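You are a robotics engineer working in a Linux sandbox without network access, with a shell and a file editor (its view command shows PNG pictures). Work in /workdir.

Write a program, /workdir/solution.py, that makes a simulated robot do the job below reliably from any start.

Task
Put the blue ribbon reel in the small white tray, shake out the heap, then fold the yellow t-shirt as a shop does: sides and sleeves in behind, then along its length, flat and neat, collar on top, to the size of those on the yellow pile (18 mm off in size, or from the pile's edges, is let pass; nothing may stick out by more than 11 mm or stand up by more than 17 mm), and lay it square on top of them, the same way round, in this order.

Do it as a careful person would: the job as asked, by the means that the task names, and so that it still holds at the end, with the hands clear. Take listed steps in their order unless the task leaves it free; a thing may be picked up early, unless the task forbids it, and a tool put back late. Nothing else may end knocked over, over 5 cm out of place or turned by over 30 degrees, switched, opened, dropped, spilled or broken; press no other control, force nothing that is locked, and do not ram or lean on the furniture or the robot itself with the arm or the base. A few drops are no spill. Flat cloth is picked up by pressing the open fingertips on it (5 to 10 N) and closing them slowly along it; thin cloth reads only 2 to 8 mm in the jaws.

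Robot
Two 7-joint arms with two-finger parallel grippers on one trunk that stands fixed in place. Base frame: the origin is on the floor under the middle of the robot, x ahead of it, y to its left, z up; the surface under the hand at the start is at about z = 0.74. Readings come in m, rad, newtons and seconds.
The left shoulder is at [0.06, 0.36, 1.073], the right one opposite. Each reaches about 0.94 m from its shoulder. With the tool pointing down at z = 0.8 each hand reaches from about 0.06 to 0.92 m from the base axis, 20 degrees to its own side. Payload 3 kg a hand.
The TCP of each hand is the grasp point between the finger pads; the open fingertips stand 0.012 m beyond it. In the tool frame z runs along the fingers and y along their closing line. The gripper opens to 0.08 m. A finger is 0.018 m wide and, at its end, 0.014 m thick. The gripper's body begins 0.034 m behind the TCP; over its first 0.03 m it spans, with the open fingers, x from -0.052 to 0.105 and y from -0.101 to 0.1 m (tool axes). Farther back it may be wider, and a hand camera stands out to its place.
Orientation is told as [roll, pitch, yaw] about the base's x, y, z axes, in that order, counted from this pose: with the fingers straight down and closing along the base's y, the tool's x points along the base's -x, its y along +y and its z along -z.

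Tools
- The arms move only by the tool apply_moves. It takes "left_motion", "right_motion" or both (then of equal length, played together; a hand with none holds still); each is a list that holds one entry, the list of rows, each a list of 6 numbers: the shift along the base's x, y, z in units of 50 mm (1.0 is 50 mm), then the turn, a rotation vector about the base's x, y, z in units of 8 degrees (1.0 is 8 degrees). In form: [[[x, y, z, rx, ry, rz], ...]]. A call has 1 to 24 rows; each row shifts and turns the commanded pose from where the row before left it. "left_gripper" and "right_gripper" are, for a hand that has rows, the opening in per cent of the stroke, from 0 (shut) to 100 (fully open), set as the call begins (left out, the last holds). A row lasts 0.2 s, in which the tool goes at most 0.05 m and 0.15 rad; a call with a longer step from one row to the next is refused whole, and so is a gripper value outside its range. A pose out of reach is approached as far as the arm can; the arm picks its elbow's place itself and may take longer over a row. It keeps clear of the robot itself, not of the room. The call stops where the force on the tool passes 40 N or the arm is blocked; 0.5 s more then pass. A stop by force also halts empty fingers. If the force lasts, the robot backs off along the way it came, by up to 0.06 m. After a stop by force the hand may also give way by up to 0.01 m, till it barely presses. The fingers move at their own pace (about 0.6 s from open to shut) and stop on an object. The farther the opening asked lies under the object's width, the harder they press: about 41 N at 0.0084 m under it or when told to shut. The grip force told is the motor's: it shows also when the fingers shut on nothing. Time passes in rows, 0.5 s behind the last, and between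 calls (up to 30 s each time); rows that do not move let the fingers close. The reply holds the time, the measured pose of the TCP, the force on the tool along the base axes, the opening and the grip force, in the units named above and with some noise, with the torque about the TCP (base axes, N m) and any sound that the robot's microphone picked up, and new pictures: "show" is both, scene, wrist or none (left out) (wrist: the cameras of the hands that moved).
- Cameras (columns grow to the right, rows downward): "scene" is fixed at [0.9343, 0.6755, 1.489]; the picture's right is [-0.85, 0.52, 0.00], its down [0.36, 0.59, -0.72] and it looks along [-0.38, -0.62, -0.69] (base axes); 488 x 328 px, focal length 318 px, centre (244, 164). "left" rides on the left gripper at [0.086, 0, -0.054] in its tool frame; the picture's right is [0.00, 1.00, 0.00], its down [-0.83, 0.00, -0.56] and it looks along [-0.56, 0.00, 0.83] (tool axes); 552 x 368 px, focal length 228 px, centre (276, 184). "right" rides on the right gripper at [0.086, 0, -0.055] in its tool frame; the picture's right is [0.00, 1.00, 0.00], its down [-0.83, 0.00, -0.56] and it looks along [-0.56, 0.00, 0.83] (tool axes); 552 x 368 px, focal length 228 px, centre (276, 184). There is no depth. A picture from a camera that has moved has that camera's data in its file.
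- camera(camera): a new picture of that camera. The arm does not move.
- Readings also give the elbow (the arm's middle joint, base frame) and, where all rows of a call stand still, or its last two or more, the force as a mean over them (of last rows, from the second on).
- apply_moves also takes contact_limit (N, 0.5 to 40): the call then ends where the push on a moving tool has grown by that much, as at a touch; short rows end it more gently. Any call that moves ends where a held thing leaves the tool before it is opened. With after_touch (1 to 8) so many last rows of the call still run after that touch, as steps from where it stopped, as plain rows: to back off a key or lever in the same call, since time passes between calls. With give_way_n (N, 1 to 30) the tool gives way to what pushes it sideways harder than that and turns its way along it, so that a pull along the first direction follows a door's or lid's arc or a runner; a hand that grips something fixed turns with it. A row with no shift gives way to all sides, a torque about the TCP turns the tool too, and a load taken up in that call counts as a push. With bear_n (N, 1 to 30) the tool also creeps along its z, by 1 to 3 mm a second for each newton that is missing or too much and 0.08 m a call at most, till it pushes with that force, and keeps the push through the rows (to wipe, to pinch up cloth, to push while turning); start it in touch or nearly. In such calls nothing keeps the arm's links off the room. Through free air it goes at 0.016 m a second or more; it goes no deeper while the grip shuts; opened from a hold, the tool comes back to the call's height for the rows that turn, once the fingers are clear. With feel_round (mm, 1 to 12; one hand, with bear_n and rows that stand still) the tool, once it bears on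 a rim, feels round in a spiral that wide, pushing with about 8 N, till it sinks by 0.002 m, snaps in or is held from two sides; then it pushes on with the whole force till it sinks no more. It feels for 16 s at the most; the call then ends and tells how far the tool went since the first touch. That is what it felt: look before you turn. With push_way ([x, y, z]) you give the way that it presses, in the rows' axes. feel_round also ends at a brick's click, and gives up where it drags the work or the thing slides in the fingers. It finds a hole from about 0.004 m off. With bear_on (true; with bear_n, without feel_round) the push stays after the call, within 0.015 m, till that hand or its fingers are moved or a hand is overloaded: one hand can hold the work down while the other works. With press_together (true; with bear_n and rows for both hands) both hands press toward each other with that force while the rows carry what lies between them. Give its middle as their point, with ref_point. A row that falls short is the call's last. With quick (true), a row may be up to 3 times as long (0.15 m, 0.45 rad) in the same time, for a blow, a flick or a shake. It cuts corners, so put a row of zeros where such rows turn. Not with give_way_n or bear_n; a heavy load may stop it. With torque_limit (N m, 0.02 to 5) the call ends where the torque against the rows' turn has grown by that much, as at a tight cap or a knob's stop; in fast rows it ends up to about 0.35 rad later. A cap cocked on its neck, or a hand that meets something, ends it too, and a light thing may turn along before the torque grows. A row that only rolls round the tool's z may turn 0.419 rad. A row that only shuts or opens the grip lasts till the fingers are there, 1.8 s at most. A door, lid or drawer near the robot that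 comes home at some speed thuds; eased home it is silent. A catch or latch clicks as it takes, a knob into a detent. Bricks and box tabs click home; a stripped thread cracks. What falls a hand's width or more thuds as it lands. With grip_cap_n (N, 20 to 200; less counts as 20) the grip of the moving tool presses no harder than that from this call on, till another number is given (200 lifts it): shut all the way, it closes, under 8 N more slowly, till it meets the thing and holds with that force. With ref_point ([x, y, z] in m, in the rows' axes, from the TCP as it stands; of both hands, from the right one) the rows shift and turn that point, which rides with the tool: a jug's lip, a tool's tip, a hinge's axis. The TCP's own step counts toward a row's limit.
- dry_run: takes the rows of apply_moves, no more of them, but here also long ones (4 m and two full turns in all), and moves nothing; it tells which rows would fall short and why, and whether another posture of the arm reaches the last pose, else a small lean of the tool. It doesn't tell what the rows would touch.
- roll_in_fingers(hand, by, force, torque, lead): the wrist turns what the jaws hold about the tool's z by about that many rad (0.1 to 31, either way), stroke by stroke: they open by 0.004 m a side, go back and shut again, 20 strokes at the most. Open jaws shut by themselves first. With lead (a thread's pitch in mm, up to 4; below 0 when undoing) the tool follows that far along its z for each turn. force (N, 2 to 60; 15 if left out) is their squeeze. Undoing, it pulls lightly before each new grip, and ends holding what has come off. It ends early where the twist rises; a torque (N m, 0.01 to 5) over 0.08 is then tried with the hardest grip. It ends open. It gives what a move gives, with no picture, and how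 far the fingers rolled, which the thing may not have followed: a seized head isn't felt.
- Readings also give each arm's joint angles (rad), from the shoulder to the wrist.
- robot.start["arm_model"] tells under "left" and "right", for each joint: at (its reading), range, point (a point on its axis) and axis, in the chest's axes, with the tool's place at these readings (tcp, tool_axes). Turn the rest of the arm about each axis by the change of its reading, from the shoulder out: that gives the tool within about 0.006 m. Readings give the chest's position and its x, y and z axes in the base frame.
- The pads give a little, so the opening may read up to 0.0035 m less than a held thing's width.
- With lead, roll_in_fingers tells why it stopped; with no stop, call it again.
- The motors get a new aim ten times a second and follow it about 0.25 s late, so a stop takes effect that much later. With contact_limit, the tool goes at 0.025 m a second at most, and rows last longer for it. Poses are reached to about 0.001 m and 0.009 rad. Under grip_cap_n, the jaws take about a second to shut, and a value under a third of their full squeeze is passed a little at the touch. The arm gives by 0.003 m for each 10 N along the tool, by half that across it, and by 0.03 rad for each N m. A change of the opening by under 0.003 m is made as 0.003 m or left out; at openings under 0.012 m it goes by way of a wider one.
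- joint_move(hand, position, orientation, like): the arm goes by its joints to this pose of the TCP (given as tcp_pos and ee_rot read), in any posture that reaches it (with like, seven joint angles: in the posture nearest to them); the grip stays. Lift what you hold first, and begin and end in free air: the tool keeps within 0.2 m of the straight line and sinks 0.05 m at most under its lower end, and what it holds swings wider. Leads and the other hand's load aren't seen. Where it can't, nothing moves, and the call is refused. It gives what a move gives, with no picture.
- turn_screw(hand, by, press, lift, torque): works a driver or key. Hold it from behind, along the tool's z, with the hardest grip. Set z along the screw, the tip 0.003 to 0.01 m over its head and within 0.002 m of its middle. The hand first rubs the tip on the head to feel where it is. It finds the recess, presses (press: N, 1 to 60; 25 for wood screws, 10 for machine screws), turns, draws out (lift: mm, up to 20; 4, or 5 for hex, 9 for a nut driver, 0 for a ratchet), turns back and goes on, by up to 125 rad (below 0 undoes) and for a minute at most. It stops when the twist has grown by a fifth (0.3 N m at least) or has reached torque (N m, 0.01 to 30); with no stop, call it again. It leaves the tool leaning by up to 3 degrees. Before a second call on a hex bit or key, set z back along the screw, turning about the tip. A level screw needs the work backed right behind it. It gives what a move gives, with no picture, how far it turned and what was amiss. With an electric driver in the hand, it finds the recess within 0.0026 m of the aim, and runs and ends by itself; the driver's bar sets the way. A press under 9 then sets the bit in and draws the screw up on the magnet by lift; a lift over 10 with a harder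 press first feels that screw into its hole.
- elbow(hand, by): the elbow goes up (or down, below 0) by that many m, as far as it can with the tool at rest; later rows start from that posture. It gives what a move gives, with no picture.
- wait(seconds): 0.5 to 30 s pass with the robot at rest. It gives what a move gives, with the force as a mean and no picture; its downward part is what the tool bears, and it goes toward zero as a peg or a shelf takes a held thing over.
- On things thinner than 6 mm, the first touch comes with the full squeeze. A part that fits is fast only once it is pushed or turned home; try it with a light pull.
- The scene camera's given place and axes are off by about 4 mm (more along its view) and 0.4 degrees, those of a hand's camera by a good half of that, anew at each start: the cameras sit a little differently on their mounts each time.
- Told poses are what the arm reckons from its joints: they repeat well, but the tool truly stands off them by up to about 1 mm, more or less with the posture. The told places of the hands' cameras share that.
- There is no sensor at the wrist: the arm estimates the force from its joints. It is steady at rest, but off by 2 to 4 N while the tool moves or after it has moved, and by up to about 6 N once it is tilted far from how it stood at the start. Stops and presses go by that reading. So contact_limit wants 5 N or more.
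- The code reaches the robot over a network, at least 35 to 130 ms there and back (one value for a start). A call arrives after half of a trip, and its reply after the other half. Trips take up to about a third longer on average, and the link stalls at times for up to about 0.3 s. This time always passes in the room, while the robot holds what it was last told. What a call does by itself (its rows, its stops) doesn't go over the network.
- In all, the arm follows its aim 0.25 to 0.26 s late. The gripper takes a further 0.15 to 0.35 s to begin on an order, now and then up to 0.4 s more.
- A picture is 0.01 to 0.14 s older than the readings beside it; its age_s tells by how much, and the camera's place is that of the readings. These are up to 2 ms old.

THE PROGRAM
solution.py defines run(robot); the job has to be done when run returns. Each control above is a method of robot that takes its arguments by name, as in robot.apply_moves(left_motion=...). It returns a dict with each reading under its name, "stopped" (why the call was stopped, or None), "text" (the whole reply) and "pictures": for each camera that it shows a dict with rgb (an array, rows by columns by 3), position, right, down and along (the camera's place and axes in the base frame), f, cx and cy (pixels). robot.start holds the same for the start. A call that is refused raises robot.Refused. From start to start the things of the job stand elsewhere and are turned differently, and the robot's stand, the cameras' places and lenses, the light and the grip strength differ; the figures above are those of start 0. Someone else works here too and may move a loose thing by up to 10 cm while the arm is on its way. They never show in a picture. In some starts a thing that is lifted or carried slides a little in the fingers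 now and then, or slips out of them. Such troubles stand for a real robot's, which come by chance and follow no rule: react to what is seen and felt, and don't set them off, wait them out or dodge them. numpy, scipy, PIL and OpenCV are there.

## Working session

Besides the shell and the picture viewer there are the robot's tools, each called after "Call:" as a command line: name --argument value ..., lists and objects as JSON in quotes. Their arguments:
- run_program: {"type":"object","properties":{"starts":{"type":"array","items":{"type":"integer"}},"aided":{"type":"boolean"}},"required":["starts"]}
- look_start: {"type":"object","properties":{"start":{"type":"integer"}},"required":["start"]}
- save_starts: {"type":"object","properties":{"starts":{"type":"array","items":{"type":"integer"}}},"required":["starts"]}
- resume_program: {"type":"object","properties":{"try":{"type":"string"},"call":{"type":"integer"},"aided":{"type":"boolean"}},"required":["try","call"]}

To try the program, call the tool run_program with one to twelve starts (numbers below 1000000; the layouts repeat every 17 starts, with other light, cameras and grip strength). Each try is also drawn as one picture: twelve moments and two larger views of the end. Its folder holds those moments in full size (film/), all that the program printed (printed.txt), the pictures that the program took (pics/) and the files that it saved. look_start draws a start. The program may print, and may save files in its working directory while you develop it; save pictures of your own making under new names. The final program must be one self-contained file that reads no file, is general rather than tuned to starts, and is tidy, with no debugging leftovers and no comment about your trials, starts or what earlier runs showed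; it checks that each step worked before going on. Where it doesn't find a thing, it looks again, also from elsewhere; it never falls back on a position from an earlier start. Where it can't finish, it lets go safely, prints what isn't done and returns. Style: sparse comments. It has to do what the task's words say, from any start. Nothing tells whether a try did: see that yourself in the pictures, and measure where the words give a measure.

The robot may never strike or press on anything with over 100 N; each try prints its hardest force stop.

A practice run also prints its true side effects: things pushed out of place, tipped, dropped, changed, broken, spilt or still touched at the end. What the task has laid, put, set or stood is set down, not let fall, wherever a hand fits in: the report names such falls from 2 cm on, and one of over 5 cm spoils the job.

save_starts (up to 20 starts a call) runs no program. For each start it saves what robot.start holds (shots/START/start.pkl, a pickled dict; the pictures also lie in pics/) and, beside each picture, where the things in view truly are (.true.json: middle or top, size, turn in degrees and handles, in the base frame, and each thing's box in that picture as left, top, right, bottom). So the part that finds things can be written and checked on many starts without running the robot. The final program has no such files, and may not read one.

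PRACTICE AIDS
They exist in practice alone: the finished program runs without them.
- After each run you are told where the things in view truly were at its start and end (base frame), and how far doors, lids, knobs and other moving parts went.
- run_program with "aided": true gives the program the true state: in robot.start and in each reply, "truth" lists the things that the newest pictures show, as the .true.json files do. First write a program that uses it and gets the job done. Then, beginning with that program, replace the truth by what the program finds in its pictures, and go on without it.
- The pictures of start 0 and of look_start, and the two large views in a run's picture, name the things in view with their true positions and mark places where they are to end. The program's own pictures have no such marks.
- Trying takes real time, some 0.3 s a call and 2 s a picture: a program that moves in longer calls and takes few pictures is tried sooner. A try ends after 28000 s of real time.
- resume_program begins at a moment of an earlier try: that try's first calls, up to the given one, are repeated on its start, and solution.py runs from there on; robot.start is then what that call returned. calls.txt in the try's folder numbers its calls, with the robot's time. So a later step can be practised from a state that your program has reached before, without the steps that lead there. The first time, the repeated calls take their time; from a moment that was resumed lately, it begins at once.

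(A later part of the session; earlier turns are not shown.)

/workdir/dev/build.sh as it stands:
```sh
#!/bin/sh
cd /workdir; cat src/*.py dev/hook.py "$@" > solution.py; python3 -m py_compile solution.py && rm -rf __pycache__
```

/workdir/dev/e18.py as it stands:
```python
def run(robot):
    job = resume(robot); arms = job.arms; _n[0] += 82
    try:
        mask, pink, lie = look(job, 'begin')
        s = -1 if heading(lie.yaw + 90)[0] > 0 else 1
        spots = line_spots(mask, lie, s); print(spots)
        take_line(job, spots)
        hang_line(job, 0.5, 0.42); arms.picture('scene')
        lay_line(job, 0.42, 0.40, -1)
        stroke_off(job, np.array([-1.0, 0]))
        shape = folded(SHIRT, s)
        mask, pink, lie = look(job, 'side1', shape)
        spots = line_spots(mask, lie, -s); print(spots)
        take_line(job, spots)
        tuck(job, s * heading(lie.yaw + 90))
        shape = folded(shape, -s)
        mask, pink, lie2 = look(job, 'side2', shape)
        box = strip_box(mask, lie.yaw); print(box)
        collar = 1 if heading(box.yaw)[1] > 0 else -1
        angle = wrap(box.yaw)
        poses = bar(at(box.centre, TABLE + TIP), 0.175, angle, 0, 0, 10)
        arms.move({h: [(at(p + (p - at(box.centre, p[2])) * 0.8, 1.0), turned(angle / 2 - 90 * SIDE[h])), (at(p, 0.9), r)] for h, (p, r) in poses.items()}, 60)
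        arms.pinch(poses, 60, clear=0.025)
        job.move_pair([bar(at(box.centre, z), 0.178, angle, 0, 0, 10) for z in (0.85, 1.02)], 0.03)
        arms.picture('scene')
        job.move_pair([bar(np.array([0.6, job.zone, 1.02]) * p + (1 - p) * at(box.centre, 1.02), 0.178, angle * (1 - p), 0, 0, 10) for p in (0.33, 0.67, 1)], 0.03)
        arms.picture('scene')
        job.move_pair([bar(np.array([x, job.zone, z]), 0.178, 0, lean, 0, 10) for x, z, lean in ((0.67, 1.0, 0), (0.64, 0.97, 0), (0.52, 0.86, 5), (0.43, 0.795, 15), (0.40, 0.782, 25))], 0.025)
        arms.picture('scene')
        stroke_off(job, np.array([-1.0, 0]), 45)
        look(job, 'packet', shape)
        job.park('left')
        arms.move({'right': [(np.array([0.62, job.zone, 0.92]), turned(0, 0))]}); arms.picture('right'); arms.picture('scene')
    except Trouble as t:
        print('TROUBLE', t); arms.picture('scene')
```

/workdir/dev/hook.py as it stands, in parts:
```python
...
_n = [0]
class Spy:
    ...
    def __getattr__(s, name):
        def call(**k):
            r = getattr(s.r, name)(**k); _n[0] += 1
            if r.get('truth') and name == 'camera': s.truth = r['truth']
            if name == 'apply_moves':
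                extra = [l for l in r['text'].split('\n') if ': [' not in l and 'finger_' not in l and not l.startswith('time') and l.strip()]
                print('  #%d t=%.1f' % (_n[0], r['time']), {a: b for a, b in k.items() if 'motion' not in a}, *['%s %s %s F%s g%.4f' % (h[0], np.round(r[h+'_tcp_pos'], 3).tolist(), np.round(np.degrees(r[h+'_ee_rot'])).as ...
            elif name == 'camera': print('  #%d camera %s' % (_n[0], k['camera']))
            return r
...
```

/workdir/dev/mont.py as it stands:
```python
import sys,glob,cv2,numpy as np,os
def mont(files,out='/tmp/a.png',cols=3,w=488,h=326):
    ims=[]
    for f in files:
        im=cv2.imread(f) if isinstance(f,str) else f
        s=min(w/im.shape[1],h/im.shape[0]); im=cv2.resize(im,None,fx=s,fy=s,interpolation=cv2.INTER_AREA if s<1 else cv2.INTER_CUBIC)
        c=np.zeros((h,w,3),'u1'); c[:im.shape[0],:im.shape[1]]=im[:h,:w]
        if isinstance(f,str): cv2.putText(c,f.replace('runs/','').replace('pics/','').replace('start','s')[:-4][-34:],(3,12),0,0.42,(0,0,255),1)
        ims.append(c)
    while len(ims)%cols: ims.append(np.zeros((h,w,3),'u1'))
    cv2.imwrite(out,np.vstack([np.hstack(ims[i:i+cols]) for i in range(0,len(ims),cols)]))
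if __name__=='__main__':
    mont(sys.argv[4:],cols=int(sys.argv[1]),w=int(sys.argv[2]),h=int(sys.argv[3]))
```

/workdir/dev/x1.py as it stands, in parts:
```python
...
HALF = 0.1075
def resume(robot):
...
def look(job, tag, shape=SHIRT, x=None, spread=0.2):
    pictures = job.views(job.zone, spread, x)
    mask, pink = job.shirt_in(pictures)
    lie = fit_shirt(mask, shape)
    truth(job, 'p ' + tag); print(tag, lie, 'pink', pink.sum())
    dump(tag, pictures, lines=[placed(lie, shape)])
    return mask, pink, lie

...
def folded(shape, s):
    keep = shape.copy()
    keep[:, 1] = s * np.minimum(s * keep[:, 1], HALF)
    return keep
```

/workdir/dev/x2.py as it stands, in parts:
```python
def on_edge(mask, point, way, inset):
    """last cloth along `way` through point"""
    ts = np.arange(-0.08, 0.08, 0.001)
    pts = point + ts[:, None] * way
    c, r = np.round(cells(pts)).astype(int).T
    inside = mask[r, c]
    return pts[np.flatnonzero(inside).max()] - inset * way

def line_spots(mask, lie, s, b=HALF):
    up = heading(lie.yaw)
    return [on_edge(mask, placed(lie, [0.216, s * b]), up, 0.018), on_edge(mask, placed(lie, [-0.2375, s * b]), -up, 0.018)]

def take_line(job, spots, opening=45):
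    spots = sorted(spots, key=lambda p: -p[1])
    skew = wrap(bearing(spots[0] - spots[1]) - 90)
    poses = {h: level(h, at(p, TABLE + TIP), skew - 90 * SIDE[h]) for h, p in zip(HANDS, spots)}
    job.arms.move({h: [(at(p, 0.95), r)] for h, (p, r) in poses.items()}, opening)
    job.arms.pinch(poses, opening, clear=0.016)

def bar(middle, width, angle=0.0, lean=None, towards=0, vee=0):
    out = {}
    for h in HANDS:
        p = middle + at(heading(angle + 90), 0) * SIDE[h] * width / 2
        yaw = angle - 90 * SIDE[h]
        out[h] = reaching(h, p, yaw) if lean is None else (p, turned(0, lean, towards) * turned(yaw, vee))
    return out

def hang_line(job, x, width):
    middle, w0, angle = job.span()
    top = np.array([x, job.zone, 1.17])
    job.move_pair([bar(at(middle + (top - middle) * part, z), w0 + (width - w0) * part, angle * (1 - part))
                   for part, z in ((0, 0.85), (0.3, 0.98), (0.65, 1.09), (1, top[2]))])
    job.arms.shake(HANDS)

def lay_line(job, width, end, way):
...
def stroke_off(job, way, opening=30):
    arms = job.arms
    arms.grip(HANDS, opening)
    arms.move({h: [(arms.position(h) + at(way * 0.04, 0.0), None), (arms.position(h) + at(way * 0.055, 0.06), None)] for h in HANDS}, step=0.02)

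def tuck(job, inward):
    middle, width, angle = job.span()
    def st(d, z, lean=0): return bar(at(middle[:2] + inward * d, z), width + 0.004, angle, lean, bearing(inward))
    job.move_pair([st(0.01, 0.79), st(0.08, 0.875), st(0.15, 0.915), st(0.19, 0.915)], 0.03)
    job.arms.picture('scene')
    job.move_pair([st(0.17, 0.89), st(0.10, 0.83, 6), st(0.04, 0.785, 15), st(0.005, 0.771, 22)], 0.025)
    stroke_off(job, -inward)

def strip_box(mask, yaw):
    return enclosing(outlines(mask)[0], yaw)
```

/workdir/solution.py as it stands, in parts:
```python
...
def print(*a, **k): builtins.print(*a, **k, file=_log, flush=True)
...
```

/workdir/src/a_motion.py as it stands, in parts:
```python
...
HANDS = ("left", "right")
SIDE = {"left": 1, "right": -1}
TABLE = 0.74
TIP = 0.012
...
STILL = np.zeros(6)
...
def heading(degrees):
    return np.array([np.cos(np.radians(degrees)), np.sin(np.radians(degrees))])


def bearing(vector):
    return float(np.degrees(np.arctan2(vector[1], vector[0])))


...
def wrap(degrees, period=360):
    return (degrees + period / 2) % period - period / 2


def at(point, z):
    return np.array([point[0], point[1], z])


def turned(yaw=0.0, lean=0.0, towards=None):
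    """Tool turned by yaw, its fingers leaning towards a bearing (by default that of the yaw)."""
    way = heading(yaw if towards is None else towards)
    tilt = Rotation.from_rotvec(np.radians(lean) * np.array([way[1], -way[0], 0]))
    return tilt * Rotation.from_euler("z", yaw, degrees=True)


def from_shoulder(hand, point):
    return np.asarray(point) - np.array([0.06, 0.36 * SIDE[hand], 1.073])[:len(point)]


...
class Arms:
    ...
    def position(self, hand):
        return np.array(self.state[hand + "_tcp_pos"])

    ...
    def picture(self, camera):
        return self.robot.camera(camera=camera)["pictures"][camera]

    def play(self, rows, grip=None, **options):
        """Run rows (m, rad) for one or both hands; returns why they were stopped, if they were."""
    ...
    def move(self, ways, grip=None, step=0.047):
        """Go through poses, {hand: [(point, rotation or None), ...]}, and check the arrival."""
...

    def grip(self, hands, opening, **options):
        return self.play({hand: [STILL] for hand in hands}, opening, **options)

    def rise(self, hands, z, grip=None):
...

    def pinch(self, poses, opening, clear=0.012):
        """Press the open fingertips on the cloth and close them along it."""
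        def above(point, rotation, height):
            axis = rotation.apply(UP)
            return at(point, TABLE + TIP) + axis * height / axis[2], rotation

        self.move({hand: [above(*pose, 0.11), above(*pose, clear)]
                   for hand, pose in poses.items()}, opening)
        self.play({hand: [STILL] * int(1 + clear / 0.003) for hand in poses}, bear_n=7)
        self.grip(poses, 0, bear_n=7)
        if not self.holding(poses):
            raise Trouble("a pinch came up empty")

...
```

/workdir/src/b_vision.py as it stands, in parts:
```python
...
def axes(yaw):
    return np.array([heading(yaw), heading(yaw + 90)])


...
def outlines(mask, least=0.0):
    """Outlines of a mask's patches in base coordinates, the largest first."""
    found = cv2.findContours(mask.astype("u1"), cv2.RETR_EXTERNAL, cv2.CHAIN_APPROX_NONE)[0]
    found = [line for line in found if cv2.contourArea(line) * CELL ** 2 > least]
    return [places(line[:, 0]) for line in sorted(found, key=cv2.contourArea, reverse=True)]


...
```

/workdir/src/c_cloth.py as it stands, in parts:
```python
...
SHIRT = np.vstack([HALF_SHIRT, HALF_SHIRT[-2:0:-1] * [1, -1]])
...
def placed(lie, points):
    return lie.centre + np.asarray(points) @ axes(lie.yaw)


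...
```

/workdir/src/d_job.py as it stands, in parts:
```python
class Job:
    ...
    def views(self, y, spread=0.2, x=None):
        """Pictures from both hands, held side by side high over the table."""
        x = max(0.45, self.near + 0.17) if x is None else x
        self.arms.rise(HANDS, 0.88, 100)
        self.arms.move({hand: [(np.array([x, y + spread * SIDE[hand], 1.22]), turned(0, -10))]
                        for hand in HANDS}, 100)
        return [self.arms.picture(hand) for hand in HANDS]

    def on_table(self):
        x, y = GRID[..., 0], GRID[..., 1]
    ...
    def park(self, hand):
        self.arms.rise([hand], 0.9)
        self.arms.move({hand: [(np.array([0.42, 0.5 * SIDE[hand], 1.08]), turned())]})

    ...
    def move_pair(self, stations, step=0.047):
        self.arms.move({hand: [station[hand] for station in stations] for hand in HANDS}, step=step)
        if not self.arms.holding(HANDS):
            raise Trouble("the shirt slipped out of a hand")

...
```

View /tmp/a.png

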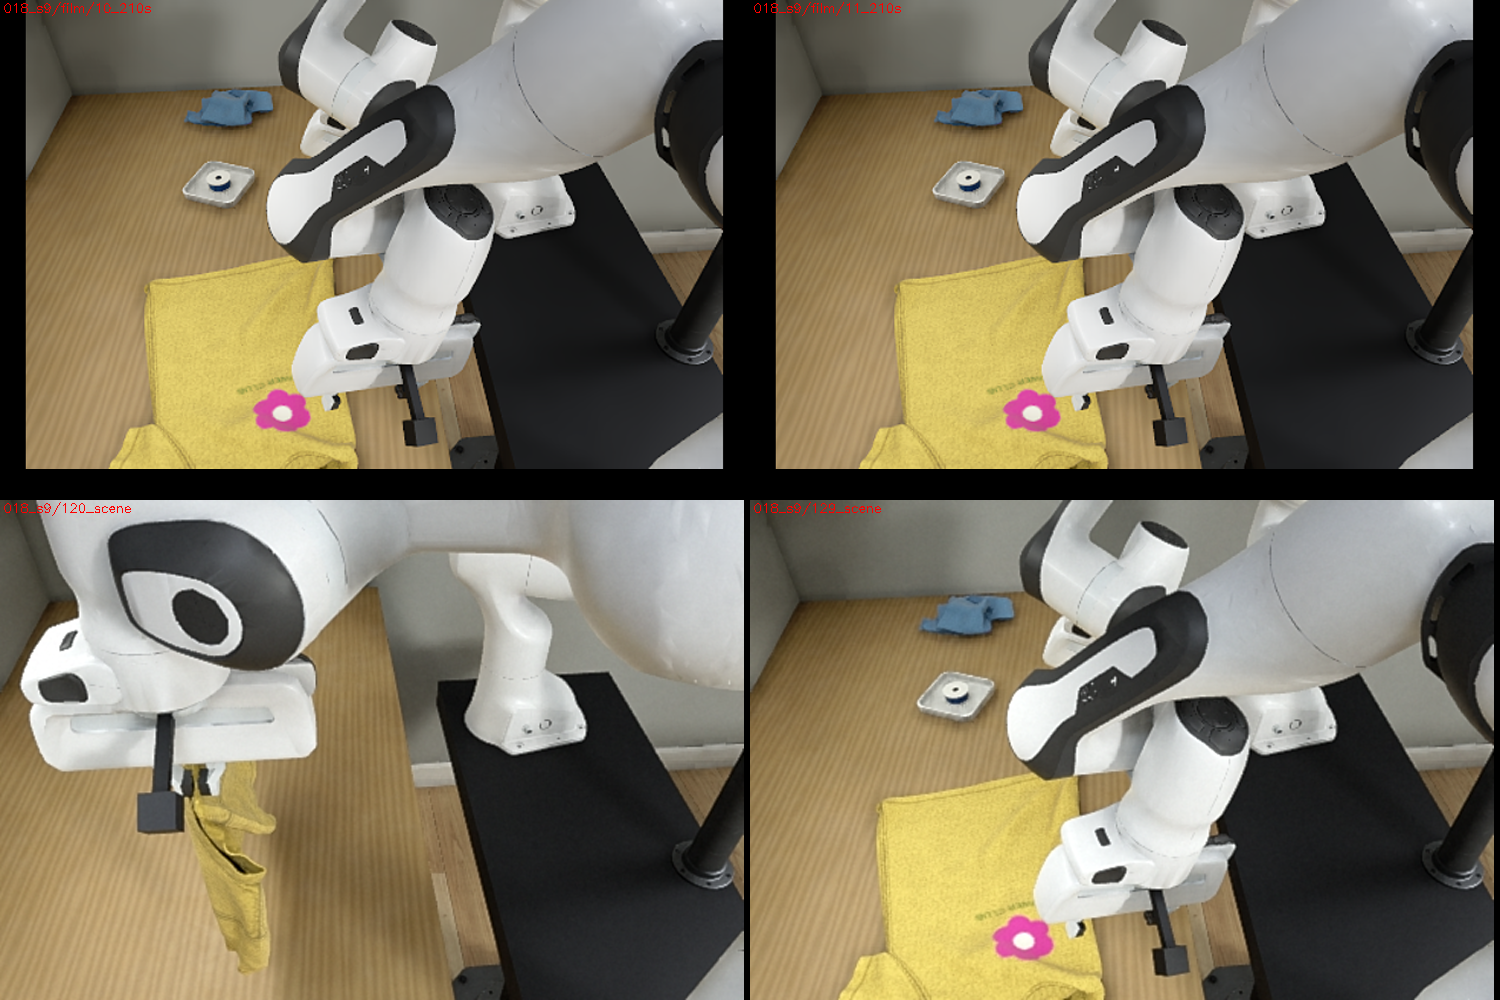

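```bash
cd /workdir; grep -n -A14 "^def pinch" runs/010_start13/solution.py | head -50; grep -h "t=" runs/015_start3/log.txt | awk '{print $1,$2,$3,$4,$5,$6,$7,$8}' | sed -n 30,60p | cut -c1-110; cat shots/0/*scene*.true.json 2>/dev/null | python3 -c "
import json,sys
d=json.load(sys.stdin)
for t in (d if isinstance(d,list) else d.get('things',d)): print(t)" | cut -c1-400
```

```text
73:def pinch(b,tg,opening=45,force=7,z=0.74,pics=False):
74-    path(b,grip={h:opening for h in tg},**{h:[([p[0],p[1],z+0.07],R),([p[0],p[1],z+0.018],R)] for h,(p,R) in tg.items()})
75-    b.rows({h:[Z]*4 for h in tg},bear_n=force); b.say('pressed')
76-    if pics: [b.cam(h) for h in tg]
77-    b.rows({h:[Z]*4 for h in tg},{h:0 for h in tg},bear_n=force); b.say('pinched')
78-    if pics: [b.cam(h) for h in tg]
79-
80-def top(b,t,y=-0.2,x=0.62,z=1.15):
81-    path(b,left=[(b.pos('left')*[1,1,0]+[0,0,max(0.88,b.pos('left')[2])],None),([0.5,0.2,0.98],None)],
82-         right=[(b.pos('right')*[1,1,0]+[0,0,max(0.88,b.pos('right')[2])],None),([x,y,z],rpy(0,18,0))],grip={'right':100})
83-    b.cam('right'); b.say(t); return tr(b,t)
84-def rx(a): return rpy(a,0,0)
85-def ry(a): return rpy(0,a,0)
86:def pinch2(b,tg,opening,z=0.74,force=7):
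87-    path(b,grip={h:opening for h in tg},**{h:[([p[0],p[1],z+0.1],R),([p[0],p[1],z+0.02],R)] for h,(p,R) in tg.items()})
88-    b.rows({h:[Z]*2 for h in tg},bear_n=force); b.say('pressed')
89-    b.rows({h:[Z] for h in tg},{h:0 for h in tg},bear_n=force)
90-    b.say('pinched'); [b.cam(h) for h in tg]
91-def side(b,h,s,p0,y1,R0,hgt,R1=None,zend=0.772,opening=40,out=0.015):
92-    pinch2(b,{h:(p0,R0)},opening)
93-    p0=np.r_[p0,0.756]; p1=np.array([p0[0],y1,zend]); d=p1-p0; up=np.array([0,0,1.]); R1=rx(18*s)*R0 if R1 is None else R1
94-    path(b,step=0.025,**{h:[(p0+0.18*d+0.7*hgt*up,R0),(p0+0.5*d+hgt*up,R0),(p0+0.85*d+0.55*hgt*up,R1),(p1,R1)]}); b.cam(h); b.say('folded')
95-    b.grip(**{h:35})
96-    path(b,step=0.025,**{h:[(p1+[0,-s*out,0.003],R1),(p1+[0,-s*(out+0.03),0.06],R0)]}); b.cam(h)
97-def run(robot):
98-    b=Bot(robot)
99-    if 'left_tcp_pos' not in b.last: b.last=robot.wait(seconds=0.5)
100-    yc=-0.188; vf=0.1075
#41 t=76.8 {} l [0.671, 0.241, 0.775] [0,
#42 t=78.4 {'left_gripper': 70.0} l [0.67, 0.241, 0.775]
#43 t=79.7 {'left_gripper': 100.0} l [0.67, 0.242, 0.88]
#44 t=82.1 {'left_gripper': 100.0, 'right_gripper': 100.0} l [0.45,
#47 t=86.6 {'left_gripper': 55.0, 'right_gripper': 55.0} l [0.688,
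#48 t=88.9 {'left_gripper': 55.0, 'right_gripper': 55.0} l [0.688,
#49 t=90.9 {'bear_n': 7} l [0.688, 0.262, 0.755]
#50 t=96.4 {'bear_n': 7, 'left_gripper': 0.0, 'right_gripper': 0.0}
#51 t=100.8 {} l [0.388, 0.23, 1.265] [0,
#52 t=106.2 {'contact_limit': 7} l [0.389, 0.339, 1.265]
#53 t=107.2 {} l [0.39, 0.275, 1.271] [0,
#54 t=109.7 {'quick': True} l [0.39, 0.274, 1.27]
#55 t=110.9 {} l [0.271, 0.274, 1.219] [0,
#56 t=115.1 {} l [0.73, 0.274, 0.777] [0,
#57 t=116.7 {'left_gripper': 60.0, 'right_gripper': 60.0} l [0.73,
#58 t=117.6 {} l [0.745, 0.274, 0.826] [0,
#59 t=119.1 {'left_gripper': 100.0, 'right_gripper': 100.0} l [0.745,
#60 t=122.2 {'left_gripper': 100.0, 'right_gripper': 100.0} l [0.45,
#63 t=127.7 {'left_gripper': 55.0, 'right_gripper': 55.0} l [0.476,
#64 t=129.4 {'left_gripper': 55.0, 'right_gripper': 55.0} l [0.475,
#65 t=131.4 {'bear_n': 7} l [0.475, -0.102, 0.755]
#66 t=133.8 {'bear_n': 7, 'left_gripper': 0.0, 'right_gripper': 0.0}
#67 t=138.1 {} l [0.389, 0.156, 1.266] [0,
#68 t=142.6 {'contact_limit': 7} l [0.388, 0.241, 1.266]
#69 t=143.6 {} l [0.391, 0.189, 1.27] [0,
#70 t=146.1 {'quick': True} l [0.391, 0.188, 1.27]
#71 t=147.3 {} l [0.271, 0.187, 1.22] [0,
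#72 t=151.5 {} l [0.729, 0.187, 0.775] [0,
#73 t=153.9 {'left_gripper': 60.0, 'right_gripper': 60.0} l [0.729,
#74 t=155.0 {} l [0.744, 0.189, 0.825] [0,
#75 t=156.5 {'left_gripper': 100.0, 'right_gripper': 100.0} l [0.744,Traceback (most recent call last):
  File "<string>", line 3, in <module>
    d=json.load(sys.stdin)
    return loads(fp.read(),
        cls=cls, object_hook=object_hook,
        parse_float=parse_float, parse_int=parse_int,
        parse_constant=parse_constant, object_pairs_hook=object_pairs_hook, **kw)
    return _default_decoder.decode(s)
           ~~~~~~~~~~~~~~~~~~~~~~~^^^
    obj, end = self.raw_decode(s, idx=_w(s, 0).end())
               ~~~~~~~~~~~~~~~^^^^^^^^^^^^^^^^^^^^^^^
    raise JSONDecodeError("Expecting value", s, err.value) from None
json.decoder.JSONDecodeError: Expecting value: line 1 column 1 (char 0)
```

```bash
cd /workdir; f=$(find shots -name '*scene*.true.json' | head -1); python3 -c "
import json,sys
d=json.load(open('$f'))
print(json.dumps(d)[:2500])"
python3 - <<'EOF'
import re
s=open('/workdir/src/a_motion.py').read()
s=s.replace('''    def grip(self, hands, opening, **options):
        return self.play({hand: [STILL] for hand in hands}, opening, **options)
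''','''    def grip(self, hands, opening, rows=4, **options):
        return self.play({hand: [STILL] * rows for hand in hands}, opening, **options)
''').replace("self.grip(poses, 0, bear_n=7)","self.grip(poses, 0, 7, bear_n=7)")
open('/workdir/src/a_motion.py','w').write(s)
s=open('/workdir/dev/x2.py').read()
s=s.replace("(arms.position(h) + at(way * 0.055, 0.06), None)]","(arms.position(h) + at(way * 0.045, 0.04), None), (arms.position(h) + at(way * 0.03, 0.11), turned(-90 * SIDE[h]))]").replace("step=0.02)\n\ndef tuck","step=0.03)\n\ndef tuck")
open('/workdir/dev/x2.py','w').write(s)
s=open('/workdir/dev/e18.py').read()
a=s.index("        spots = line_spots(mask, lie, s)"); b=s.index("        spots = line_spots(mask, lie, -s)")
s=s[:a]+'''        for way in (-1, 1):
            if way > 0: s = -s
            spots = line_spots(mask, lie, s); print(spots)
            take_line(job, spots)
            hang_line(job, 0.5, 0.42)
            lay_line(job, 0.42, 0.565 + way * HALF, way)
            stroke_off(job, np.array([way, 0.0]))
            shape = folded(SHIRT, s)
            mask, pink, lie = look(job, 'side1', shape)
'''+s[b:]
s=s.replace("((0.67, 1.0, 0), (0.64, 0.97, 0), (0.52, 0.86, 5), (0.43, 0.795, 15), (0.40, 0.782, 25))","((0.72, 1.0, 0), (0.69, 0.97, 0), (0.57, 0.86, 5), (0.48, 0.795, 15), (0.45, 0.782, 22))").replace("[0.62, job.zone, 0.92]","[0.65, job.zone, 0.92]")
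open('/workdir/dev/e19.py','w').write(s)
EOF
dev/build.sh dev/x1.py dev/x2.py dev/e19.py
```

```text
{"time_s": 0.0, "things": [{"name": "blue ribbon reel", "centre": [0.402, -0.228, 0.8], "size": [0.05, 0.05, 0.022], "yaw": -72.0, "tilt": 0, "foot_top_z": [0.789, 0.811], "box": [253, 170, 269, 185]}, {"name": "small white tray", "top": [0.639, -0.71, 0.744], "size": [0.11, 0.11], "yaw": -63.0}, {"name": "yellow t-shirt", "centre": [0.707, 0.171, 0.775], "corners": [[0.585, 0.158, 0.745], [0.674, 0.057, 0.743], [0.794, 0.211, 0.8], [0.711, 0.268, 0.772]], "top_z": 0.843, "own_corners": [[0.768, 0.194, 0.741], [0.715, 0.148, 0.741], [0.603, 0.185, 0.742], [0.684, 0.211, 0.741]], "lies_open": 0.17, "neck": [0.692, 0.193, 0.817], "box": [101, 247, 192, 320]}, {"name": "folded yellow t-shirt", "centre": [0.465, -0.207, 0.779], "size": [0.215, 0.244, 0.021], "yaw": -71.0, "tilt": 0, "foot_top_z": [0.769, 0.789], "box": [202, 163, 282, 214]}, {"name": "folded yellow t-shirt", "centre": [0.472, -0.199, 0.758], "size": [0.215, 0.244, 0.021], "yaw": -73.0, "tilt": 0, "foot_top_z": [0.746, 0.77], "box": [202, 186, 281, 220]}, {"name": "grey pile mat", "centre": [0.468, -0.206, 0.744], "size": [0.25, 0.3, 0.008], "yaw": -72.0, "tilt": 0, "foot_top_z": [0.74, 0.748], "box": [188, 168, 297, 231]}, {"name": "small white tray", "centre": [0.639, -0.71, 0.75], "size": [0.12, 0.12, 0.02], "yaw": -63.0, "tilt": 0, "foot_top_z": [0.74, 0.76], "box": [185, 103, 220, 124]}]}
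```

Call:
resume_program --try "015_start9" --call 82 --aided true

```text
start 9: the program ran to its end; ended at 263 s after 37 calls; force stops 0; side effects: tee board was pushed out of place; class tee is still touched; picture: runs/019_start9/film.png
truly, at the start (base frame, m): blue ribbon reel middle [0.393, 0.111, 0.8], turned -94.0 degrees; small white tray top [0.628, -0.473, 0.744], turned -113.0 degrees; yellow t-shirt middle [0.504, -0.203, 0.776], its own corners (two of the hem, then the upper outer ends) [[0.431, -0.199, 0.743], [0.516, -0.181, 0.76], [0.52, -0.304, 0.741], [0.45, -0.126, 0.741]], the middle of its top edge [0.597, -0.251, 0.742], 17% lying open; folded yellow t-shirt middle [0.459, 0.105, 0.779], turned -94.0 degrees; grey pile mat middle [0.463, 0.105, 0.744], turned -94.0 degrees; small white tray middle [0.628, -0.473, 0.75], turned -113.0 degrees; blue linen napkin middle [0.627, -0.76, 0.76], its own corners [[0.615, -0.762, 0.741], [0.555, -0.816, 0.741], [0.644, -0.792, 0.787], [0.743, -0.737, 0.741]], 16% lying open
truly, at the end (base frame, m): blue ribbon reel middle [0.629, -0.476, 0.755], turned -156.0 degrees; small white tray top [0.628, -0.473, 0.744], turned -113.0 degrees; yellow t-shirt middle [0.535, -0.008, 0.745], its own corners (two of the hem, then the upper outer ends) [[0.398, -0.271, 0.743], [0.636, -0.262, 0.742], [0.55, 0.122, 0.741], [0.305, 0.111, 0.747]], the middle of its top edge [0.542, 0.209, 0.742], 78% lying open; folded yellow t-shirt middle [0.479, 0.396, 0.779], turned -93.0 degrees; grey pile mat middle [0.483, 0.396, 0.744], turned -94.0 degrees; folded yellow t-shirt middle [0.485, 0.395, 0.758], turned -95.0 degrees; small white tray middle [0.628, -0.473, 0.75], turned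 -113.0 degrees
```

```bash
cd /workdir; R=$(ls -d runs/* | tail -1); echo $R; grep -v '#' $R/log.txt | cut -c1-420; grep "_gripper': 0.0" $R/log.txt | cut -c1-220; tail -3 $R/log.txt | cut -c1-400;  python3 dev/mont.py 3 520 350 $R/v*.png $R/pics/*scene.png $(ls $R/pics/*right.png | tail -1)
```

```text
runs/019_start9
TRUE p begin yellow t-shirt {'own_corners': [[0.482, -0.274, 0.751], [0.745, -0.242, 0.751], [0.715, 0.115, 0.757], [0.304, 0.016, 0.741]], 'neck': [0.496, 0.14, 0.742], 'lies_open': 0.77, 'top_z': 0.783, 'centre': [0.566, -0.027, 0.748], 'corners': [[0.306, 0.026, 0.749], [0.473, -0.27, 0.756], [0.76, -0.236, 0.746], [0.732, 0.141, 0.759]]} real 5
begin Lie(centre=array([ 0.5740258, -0.0609836]), yaw=np.float64(95.045336493494), match=np.float64(0.494949494949495), overlap=np.float64(0.8068499427262313)) pink 594
[array([0.45128829, 0.10687274]), array([ 0.48351976, -0.25820722])]
TRUE p side1 yellow t-shirt {'own_corners': [[0.446, -0.266, 0.749], [0.772, -0.203, 0.753], [0.781, 0.17, 0.756], [0.587, 0.09, 0.741]], 'neck': [0.51, 0.188, 0.742], 'lies_open': 0.76, 'top_z': 0.772, 'centre': [0.584, 0.011, 0.746], 'corners': [[0.454, 0.191, 0.754], [0.441, -0.262, 0.756], [0.772, -0.203, 0.753], [0.785, 0.171, 0.75]]} real 217
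side1 Lie(centre=array([ 0.56620988, -0.00634467]), yaw=np.float64(101.7500586795822), match=np.float64(0.7954545454545454), overlap=np.float64(0.8841455119309989)) pink 1024
[array([0.63296877, 0.20058648]), array([ 0.7169714 , -0.20326969])]
TRUE p side1 yellow t-shirt {'own_corners': [[0.398, -0.272, 0.743], [0.636, -0.262, 0.742], [0.551, 0.122, 0.741], [0.294, 0.1, 0.746]], 'neck': [0.555, 0.208, 0.742], 'lies_open': 0.8, 'top_z': 0.764, 'centre': [0.536, -0.009, 0.745], 'corners': [[0.302, 0.109, 0.745], [0.398, -0.272, 0.743], [0.679, -0.264, 0.746], [0.678, 0.188, 0.756]]} real 407
side1 Lie(centre=array([ 0.56210132, -0.0293284 ]), yaw=np.float64(91.0593751536918), match=np.float64(0.9356060606060606), overlap=np.float64(0.9354582328436747)) pink 1071
[array([0.45088501, 0.17064956]), array([ 0.45871491, -0.25277806])]
TROUBLE a pinch came up empty
  #90 t=183.9 {'bear_n': 7, 'left_gripper': 0.0, 'right_gripper': 0.0} l [0.452, 0.106, 0.756] [0, 0, -85] F[-1.6, 0.0, 6.8] g0.0050 r [0.484, -0.258, 0.755] [0, 0, 95] F[-1.0, -0.8, 6.8] g0.0029  
  #104 t=226.6 {'bear_n': 7, 'left_gripper': 0.0, 'right_gripper': 0.0} l [0.633, 0.201, 0.755] [0, 0, -78] F[-2.4, 0.3, 6.8] g0.0038 r [0.718, -0.203, 0.755] [0, 0, 102] F[0.2, 1.4, 7.2] g0.0037  
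  #118 t=262.9 {'bear_n': 7, 'left_gripper': 0.0, 'right_gripper': 0.0} l [0.452, 0.171, 0.755] [0, 0, -89] F[-2.2, -0.3, 9.9] g0.0048 r [0.459, -0.253, 0.755] [0, 0, 91] F[-1.7, 0.5, 7.2] g0.0000  the left forearm leant
  #118 t=262.9 {'bear_n': 7, 'left_gripper': 0.0, 'right_gripper': 0.0} l [0.452, 0.171, 0.755] [0, 0, -89] F[-2.2, -0.3, 9.9] g0.0048 r [0.459, -0.253, 0.755] [0, 0, 91] F[-1.7, 0.5, 7.2] g0.0000  the left forearm leant on something, up to 38 N / hardest press of base, trunk or arm so far: 38 N
TROUBLE a pinch came up empty
  #119 camera scene
```

View /tmp/a.png

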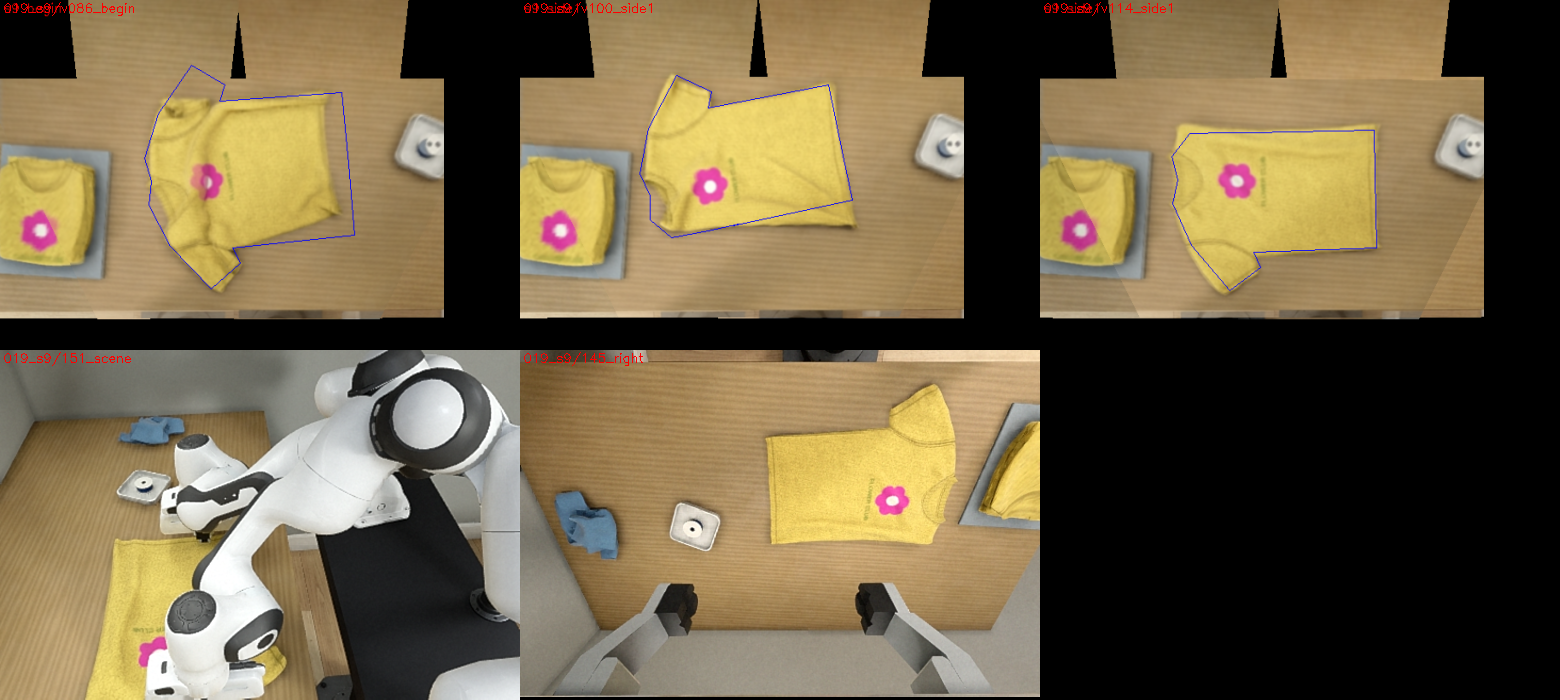

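```bash
cd /workdir; R=runs/019_start9; grep '#' $R/log.txt | sed -n 18,40p | cut -c1-330; cat dev/kin.py; python3 dev/mont.py 2 750 500 $R/film/1[01]*.png $R/film/09*.png $R/pics/151_scene.png; cat $R/printed.txt | head
```

```text
  #101 t=216.5 {'left_gripper': 45.0, 'right_gripper': 45.0} l [0.633, 0.2, 0.95] [0, 0, -78] F[1.0, 0.5, 0.5] g0.0363 r [0.718, -0.204, 0.95] [0, 0, 102] F[-0.8, 0.5, 0.2] g0.0355  
  #102 t=217.9 {'left_gripper': 45.0, 'right_gripper': 45.0} l [0.633, 0.201, 0.768] [0, 0, -78] F[0.4, -0.3, -0.3] g0.0363 r [0.718, -0.204, 0.769] [0, 0, 102] F[-0.1, 0.8, -0.4] g0.0355  
  #103 t=219.8 {'bear_n': 7} l [0.633, 0.201, 0.756] [0, 0, -78] F[-0.4, 0.6, 2.3] g0.0363 r [0.718, -0.204, 0.756] [0, 0, 102] F[-1.1, -1.9, 3.4] g0.0355  
  #104 t=226.6 {'bear_n': 7, 'left_gripper': 0.0, 'right_gripper': 0.0} l [0.633, 0.201, 0.755] [0, 0, -78] F[-2.4, 0.3, 6.8] g0.0038 r [0.718, -0.203, 0.755] [0, 0, 102] F[0.2, 1.4, 7.2] g0.0037  
  #105 t=230.1 {} l [0.499, 0.17, 1.167] [0, 0, -90] F[1.8, 0.6, -2.3] g0.0038 r [0.499, -0.251, 1.166] [1, 0, 90] F[-1.5, -0.1, 0.7] g0.0037  
  #106 t=232.7 {'quick': True} l [0.5, 0.171, 1.167] [0, 0, -90] F[-0.8, -0.6, -1.4] g0.0038 r [0.499, -0.25, 1.167] [0, 0, 90] F[1.2, 0.0, 1.0] g0.0037  
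  #107 t=235.5 {} l [0.262, 0.17, 1.134] [0, 0, -90] F[-0.9, -1.2, -0.9] g0.0038 r [0.263, -0.25, 1.135] [0, 0, 90] F[-0.3, 0.5, -0.9] g0.0037  
  #108 t=237.7 {} l [0.262, 0.17, 1.134] [0, 0, -90] F[-0.8, -1.3, -1.0] g0.0038 r [0.262, -0.25, 1.134] [0, 0, 90] F[1.8, -0.8, 0.3] g0.0037  
  #109 t=241.7 {} l [0.672, 0.169, 0.771] [-22, 0, -90] F[-0.7, 0.3, 0.4] g0.0038 r [0.672, -0.249, 0.77] [22, 0, 90] F[-1.7, -0.3, 0.2] g0.0037  
  #110 t=243.7 {'left_gripper': 30.0, 'right_gripper': 30.0} l [0.672, 0.17, 0.771] [-22, 0, -90] F[-0.8, 0.1, 0.0] g0.0238 r [0.673, -0.25, 0.77] [22, 0, 90] F[-1.1, -0.8, -0.4] g0.0237  
  #111 t=245.8 {} l [0.702, 0.17, 0.88] [0, 0, -90] F[0.9, 0.1, -0.4] g0.0238 r [0.702, -0.25, 0.881] [0, 0, 90] F[0.9, -2.0, -1.6] g0.0237  
  #112 t=249.0 {'left_gripper': 100.0, 'right_gripper': 100.0} l [0.45, 0.16, 1.22] [0, 10, 0] F[-0.2, 0.5, -0.5] g0.0798 r [0.45, -0.24, 1.22] [0, 10, 0] F[0.4, 0.3, 0.3] g0.0800  
  #113 camera left
  #114 camera right
  #115 t=252.7 {'left_gripper': 45.0, 'right_gripper': 45.0} l [0.451, 0.171, 0.95] [0, 0, -89] F[-0.1, -1.0, 0.3] g0.0358 r [0.459, -0.253, 0.949] [0, 0, 91] F[-1.2, -1.6, 1.6] g0.0355  
  #116 t=254.3 {'left_gripper': 45.0, 'right_gripper': 45.0} l [0.451, 0.171, 0.768] [0, 0, -89] F[-0.1, -0.9, 0.0] g0.0358 r [0.458, -0.253, 0.768] [0, 0, 91] F[-1.6, 0.6, 2.8] g0.0355  
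  #117 t=256.1 {'bear_n': 7} l [0.451, 0.171, 0.755] [0, 0, -89] F[-0.8, -0.2, 1.1] g0.0358 r [0.458, -0.255, 0.762] [0, 0, 90] F[-1.6, -0.4, 0.5] g0.0355  the left forearm leant on something, up to 17 N
  #118 t=262.9 {'bear_n': 7, 'left_gripper': 0.0, 'right_gripper': 0.0} l [0.452, 0.171, 0.755] [0, 0, -89] F[-2.2, -0.3, 9.9] g0.0048 r [0.459, -0.253, 0.755] [0, 0, 91] F[-1.7, 0.5, 7.2] g0.0000  the left forearm leant on something, up to 38 N / hardest press of base, trunk or arm so far: 38 N
  #119 camera scene
import numpy as np, pickle
from scipy.spatial.transform import Rotation as Rot
from scipy.optimize import least_squares
S=pickle.load(open('/workdir/shots/0/start.pkl','rb'))
R0=np.diag([-1.,1,-1])
def rod(a,t):
    K=np.array([[0,-a[2],a[1]],[a[2],0,-a[0]],[-a[1],a[0],0]]); return np.eye(3)+np.sin(t)*K+(1-np.cos(t))*K@K
class Arm:
    def __init__(s,h):
        m=S['arm_model'][h]; s.at=np.array(m['at']); s.lim=np.array(m['range']); s.p=np.array(m['point'])+[0,0,1.073]
        s.a=np.array(m['axis']); s.a/=np.linalg.norm(s.a,axis=1)[:,None]; s.tcp=np.array(m['tcp'])+[0,0,1.073]; s.R=np.array(m['tool_axes']).T
    def fk(s,q):
        R=np.eye(3);t=np.zeros(3);P=[];A=[]
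        for i in range(7):
            P.append(R@s.p[i]+t);A.append(R@s.a[i])
            Q=rod(s.a[i],q[i]-s.at[i]); t=t+R@(s.p[i]-Q@s.p[i]); R=R@Q
        return R@s.tcp+t,R@s.R,np.array(P),np.array(A)
    def ik(s,p,R,q=None,it=150):
        q=s.at.copy() if q is None else q.copy(); Rt=R.as_matrix()@R0
        for k in range(it):
            x,Rc,P,A=s.fk(q); e=np.r_[p-x,0.3*Rot.from_matrix(Rt@Rc.T).as_rotvec()]
            if np.linalg.norm(e)<3e-4: break
            J=np.vstack([np.cross(A,x-P).T,0.3*A.T])
            w=np.clip(np.minimum(q-s.lim[:,0],s.lim[:,1]-q)/0.3,0.02,1)
            g=J.T@e; w=np.where((g>0)==(q<s.lim.mean(1)),1,w)
            dq=w*(J.T@np.linalg.solve((J*w)@J.T+1e-3*np.eye(6),e)); dq*=min(1,0.2/np.abs(dq).max())
            q=np.clip(q+dq,s.lim[:,0]+0.03,s.lim[:,1]-0.03)
        return q,np.linalg.norm(e)
def rpy(r=0,p=0,y=0): return Rot.from_euler('xyz',[r,p,y],degrees=True)
def lean(az,t,yaw=0):
    a=np.radians(az); return Rot.from_rotvec(np.radians(t)*np.array([np.sin(a),-np.cos(a),0]))*rpy(0,0,yaw)
if __name__=='__main__':
    L=Arm('left')
    for z,t in [(0.752,0),(0.752,20),(0.752,35),(0.752,50),(1.0,0),(1.0,35),(1.3,0),(1.3,45),(1.4,60),(1.4,90)]:
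        ok=[]
        for r in np.arange(0.2,1.05,0.02):
            q,e=L.ik(np.array([0.06+r,0.36,z]),lean(0,t))
            if e<1e-3: ok.append(r)
        print(z,t,min(ok),max(ok))
```

View /tmp/a.png

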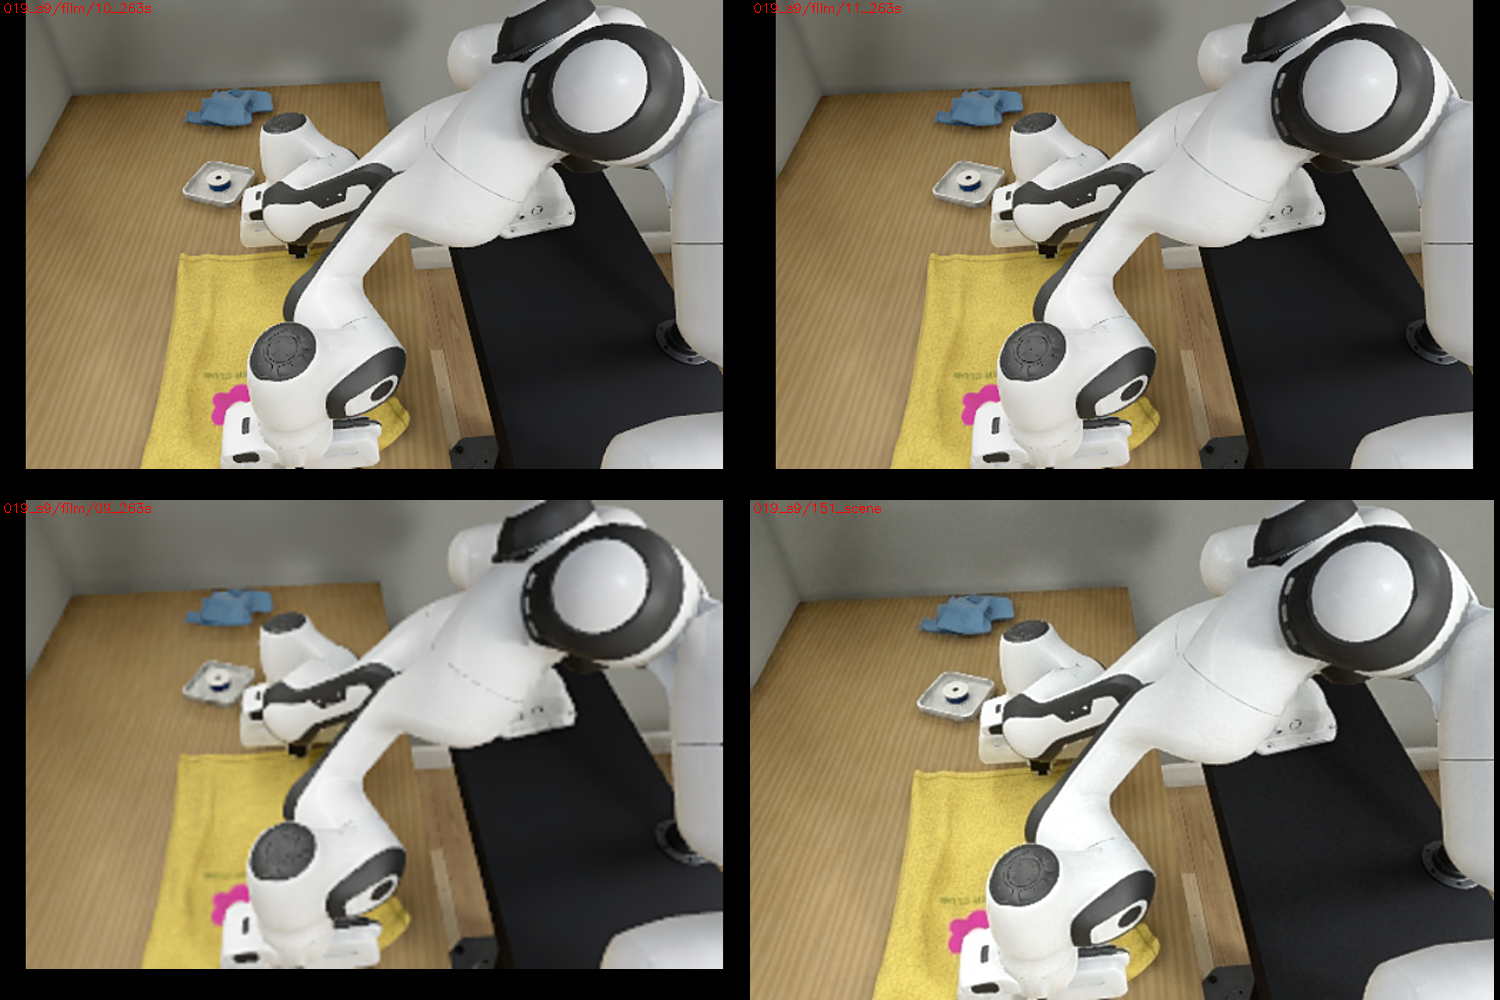

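```bash
cd /workdir; python3 - <<'EOF'
s=open('/workdir/src/a_motion.py').read()
s=s.replace('''    def pinch(self, poses''','''    def right_elbows(self):
        """Bring elbows that have wandered sideways back over their arms."""
        for hand in HANDS:
            out = heading(bearing(from_shoulder(hand, self.position(hand))) + 90)
            if abs(from_shoulder(hand, self.state[hand + "_elbow"])[:2] @ out) > 0.06:
                self.state = self.robot.elbow(hand=hand, by=0.3)

    def pinch(self, poses''')
s=s.replace('''        self.grip(poses, 0, 7, bear_n=7)''','''        if any(self.state[hand + "_ft_force"][2] < 2 for hand in poses):
            self.play({hand: [STILL] * 3 for hand in poses}, bear_n=7)
        self.grip(poses, 0, bear_n=7)''')
open('/workdir/src/a_motion.py','w').write(s)
s=open('/workdir/src/d_job.py').read()
s=s.replace('''        return [self.arms.picture(hand) for hand in HANDS]

    def on_table''','''        self.arms.right_elbows()
        return [self.arms.picture(hand) for hand in HANDS]

    def on_table''')
open('/workdir/src/d_job.py','w').write(s)
s=open('/workdir/dev/hook.py').read()
s=s.replace("            elif name == 'camera': print('  #%d camera %s' % (_n[0], k['camera']))","            else: print('  #%d t=%.1f %s %s' % (_n[0], r.get('time', 0), name, k), *([r.get(h + '_elbow') for h in HANDS] if name != 'camera' or k['camera'] == 'left' else []), *([r['text'][-150:].replace('\\n', ' / ')] if name in ('elbow', 'joint_move') else []))")
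open('/workdir/dev/hook.py','w').write(s)
EOF
cat >> dev/x2.py <<'EOF'

def fold_edge(mask, lie, s):
    """sideways place of the edge on side s at the shoulder and at the hem"""
    local = (outlines(mask)[0] - lie.centre) @ axes(lie.yaw).T
    pts = local[(local[:, 1] * s > 0.05) & (local[:, 0] > -0.2) & (local[:, 0] < 0.17)]
    k = np.polyfit(pts[:, 0], s * pts[:, 1], 1)
    return np.polyval(k, [0.2, -0.22])
EOF
cat > dev/e20.py <<'EOF'
def run(robot):
    job = resume(robot); arms = job.arms; _n[0] += 114
    try:
        s = -1
        shape = folded(SHIRT, s)
        mask, pink, lie = look(job, 'begin', shape)
        e = fold_edge(mask, lie, s); print('edge', e)
        up = heading(lie.yaw)
        spots = [on_edge(mask, placed(lie, [0.216, s * (e[0] - 0.207)]), up, 0.018), on_edge(mask, placed(lie, [-0.2375, s * (e[1] - 0.207)]), -up, 0.018)]; print(spots)
        take_line(job, spots)
        tuck(job, s * heading(lie.yaw + 90))
        shape = folded(shape, -s)
        mask, pink, lie2 = look(job, 'side2', shape)
        box = strip_box(mask, lie.yaw); print(box, fold_edge(mask, lie, s), fold_edge(mask, lie, -s))
        angle = wrap(box.yaw)
        poses = bar(at(box.centre, TABLE + TIP), 0.175, angle, 0, 0, 10)
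        arms.move({h: [(at(p + (p - at(box.centre, p[2])) * 0.8, 1.0), turned(angle / 2 - 90 * SIDE[h])), (at(p, 0.9), r)] for h, (p, r) in poses.items()}, 60)
        arms.pinch(poses, 60, clear=0.025)
        job.move_pair([bar(at(box.centre, z), 0.178, angle, 0, 0, 10) for z in (0.85, 1.02)], 0.03)
        arms.picture('scene')
        job.move_pair([bar(np.array([0.6, job.zone, 1.02]) * p + (1 - p) * at(box.centre, 1.02), 0.178, angle * (1 - p), 0, 0, 10) for p in (0.33, 0.67, 1)], 0.03)
        arms.picture('scene')
        job.move_pair([bar(np.array([x, job.zone, z]), 0.178, 0, lean, 0, 10) for x, z, lean in ((0.72, 1.0, 0), (0.69, 0.97, 0), (0.57, 0.86, 5), (0.48, 0.795, 15), (0.45, 0.782, 22))], 0.025)
        arms.picture('scene')
        stroke_off(job, np.array([-1.0, 0]), 45)
        look(job, 'packet', shape)
        job.park('left')
        arms.move({'right': [(np.array([0.65, job.zone, 0.92]), turned(0, 0))]}); arms.picture('right'); arms.picture('scene')
    except Trouble as t:
        print('TROUBLE', t); arms.picture('scene')
EOF
dev/build.sh dev/x1.py dev/x2.py dev/e20.py
```

```text
(no output)
```

Call:
resume_program --try "019_start9" --call 114 --aided true

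```text
start 9: the program ran to its end; ended at 288 s after 23 calls; force stops 0; side effects: tee board was pushed out of place; picture: runs/020_start9/film.png
truly, at the start (base frame, m): blue ribbon reel middle [0.393, 0.111, 0.8], turned -94.0 degrees; small white tray top [0.628, -0.473, 0.744], turned -113.0 degrees; yellow t-shirt middle [0.504, -0.203, 0.776], its own corners (two of the hem, then the upper outer ends) [[0.431, -0.199, 0.743], [0.516, -0.181, 0.76], [0.52, -0.304, 0.741], [0.45, -0.126, 0.741]], the middle of its top edge [0.597, -0.251, 0.742], 17% lying open; folded yellow t-shirt middle [0.459, 0.105, 0.779], turned -94.0 degrees; grey pile mat middle [0.463, 0.105, 0.744], turned -94.0 degrees; small white tray middle [0.628, -0.473, 0.75], turned -113.0 degrees; blue linen napkin middle [0.627, -0.76, 0.76], its own corners [[0.615, -0.762, 0.741], [0.555, -0.816, 0.741], [0.644, -0.792, 0.787], [0.743, -0.737, 0.741]], 16% lying open
truly, at the end (base frame, m): blue ribbon reel middle [0.629, -0.476, 0.755], turned -156.0 degrees; small white tray top [0.628, -0.473, 0.744], turned -113.0 degrees; yellow t-shirt middle [0.569, -0.009, 0.747], its own corners (two of the hem, then the upper outer ends) [[0.531, -0.272, 0.742], [0.636, -0.262, 0.742], [0.549, 0.122, 0.741], [0.596, 0.108, 0.745]], the middle of its top edge [0.553, 0.21, 0.742], 54% lying open
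```

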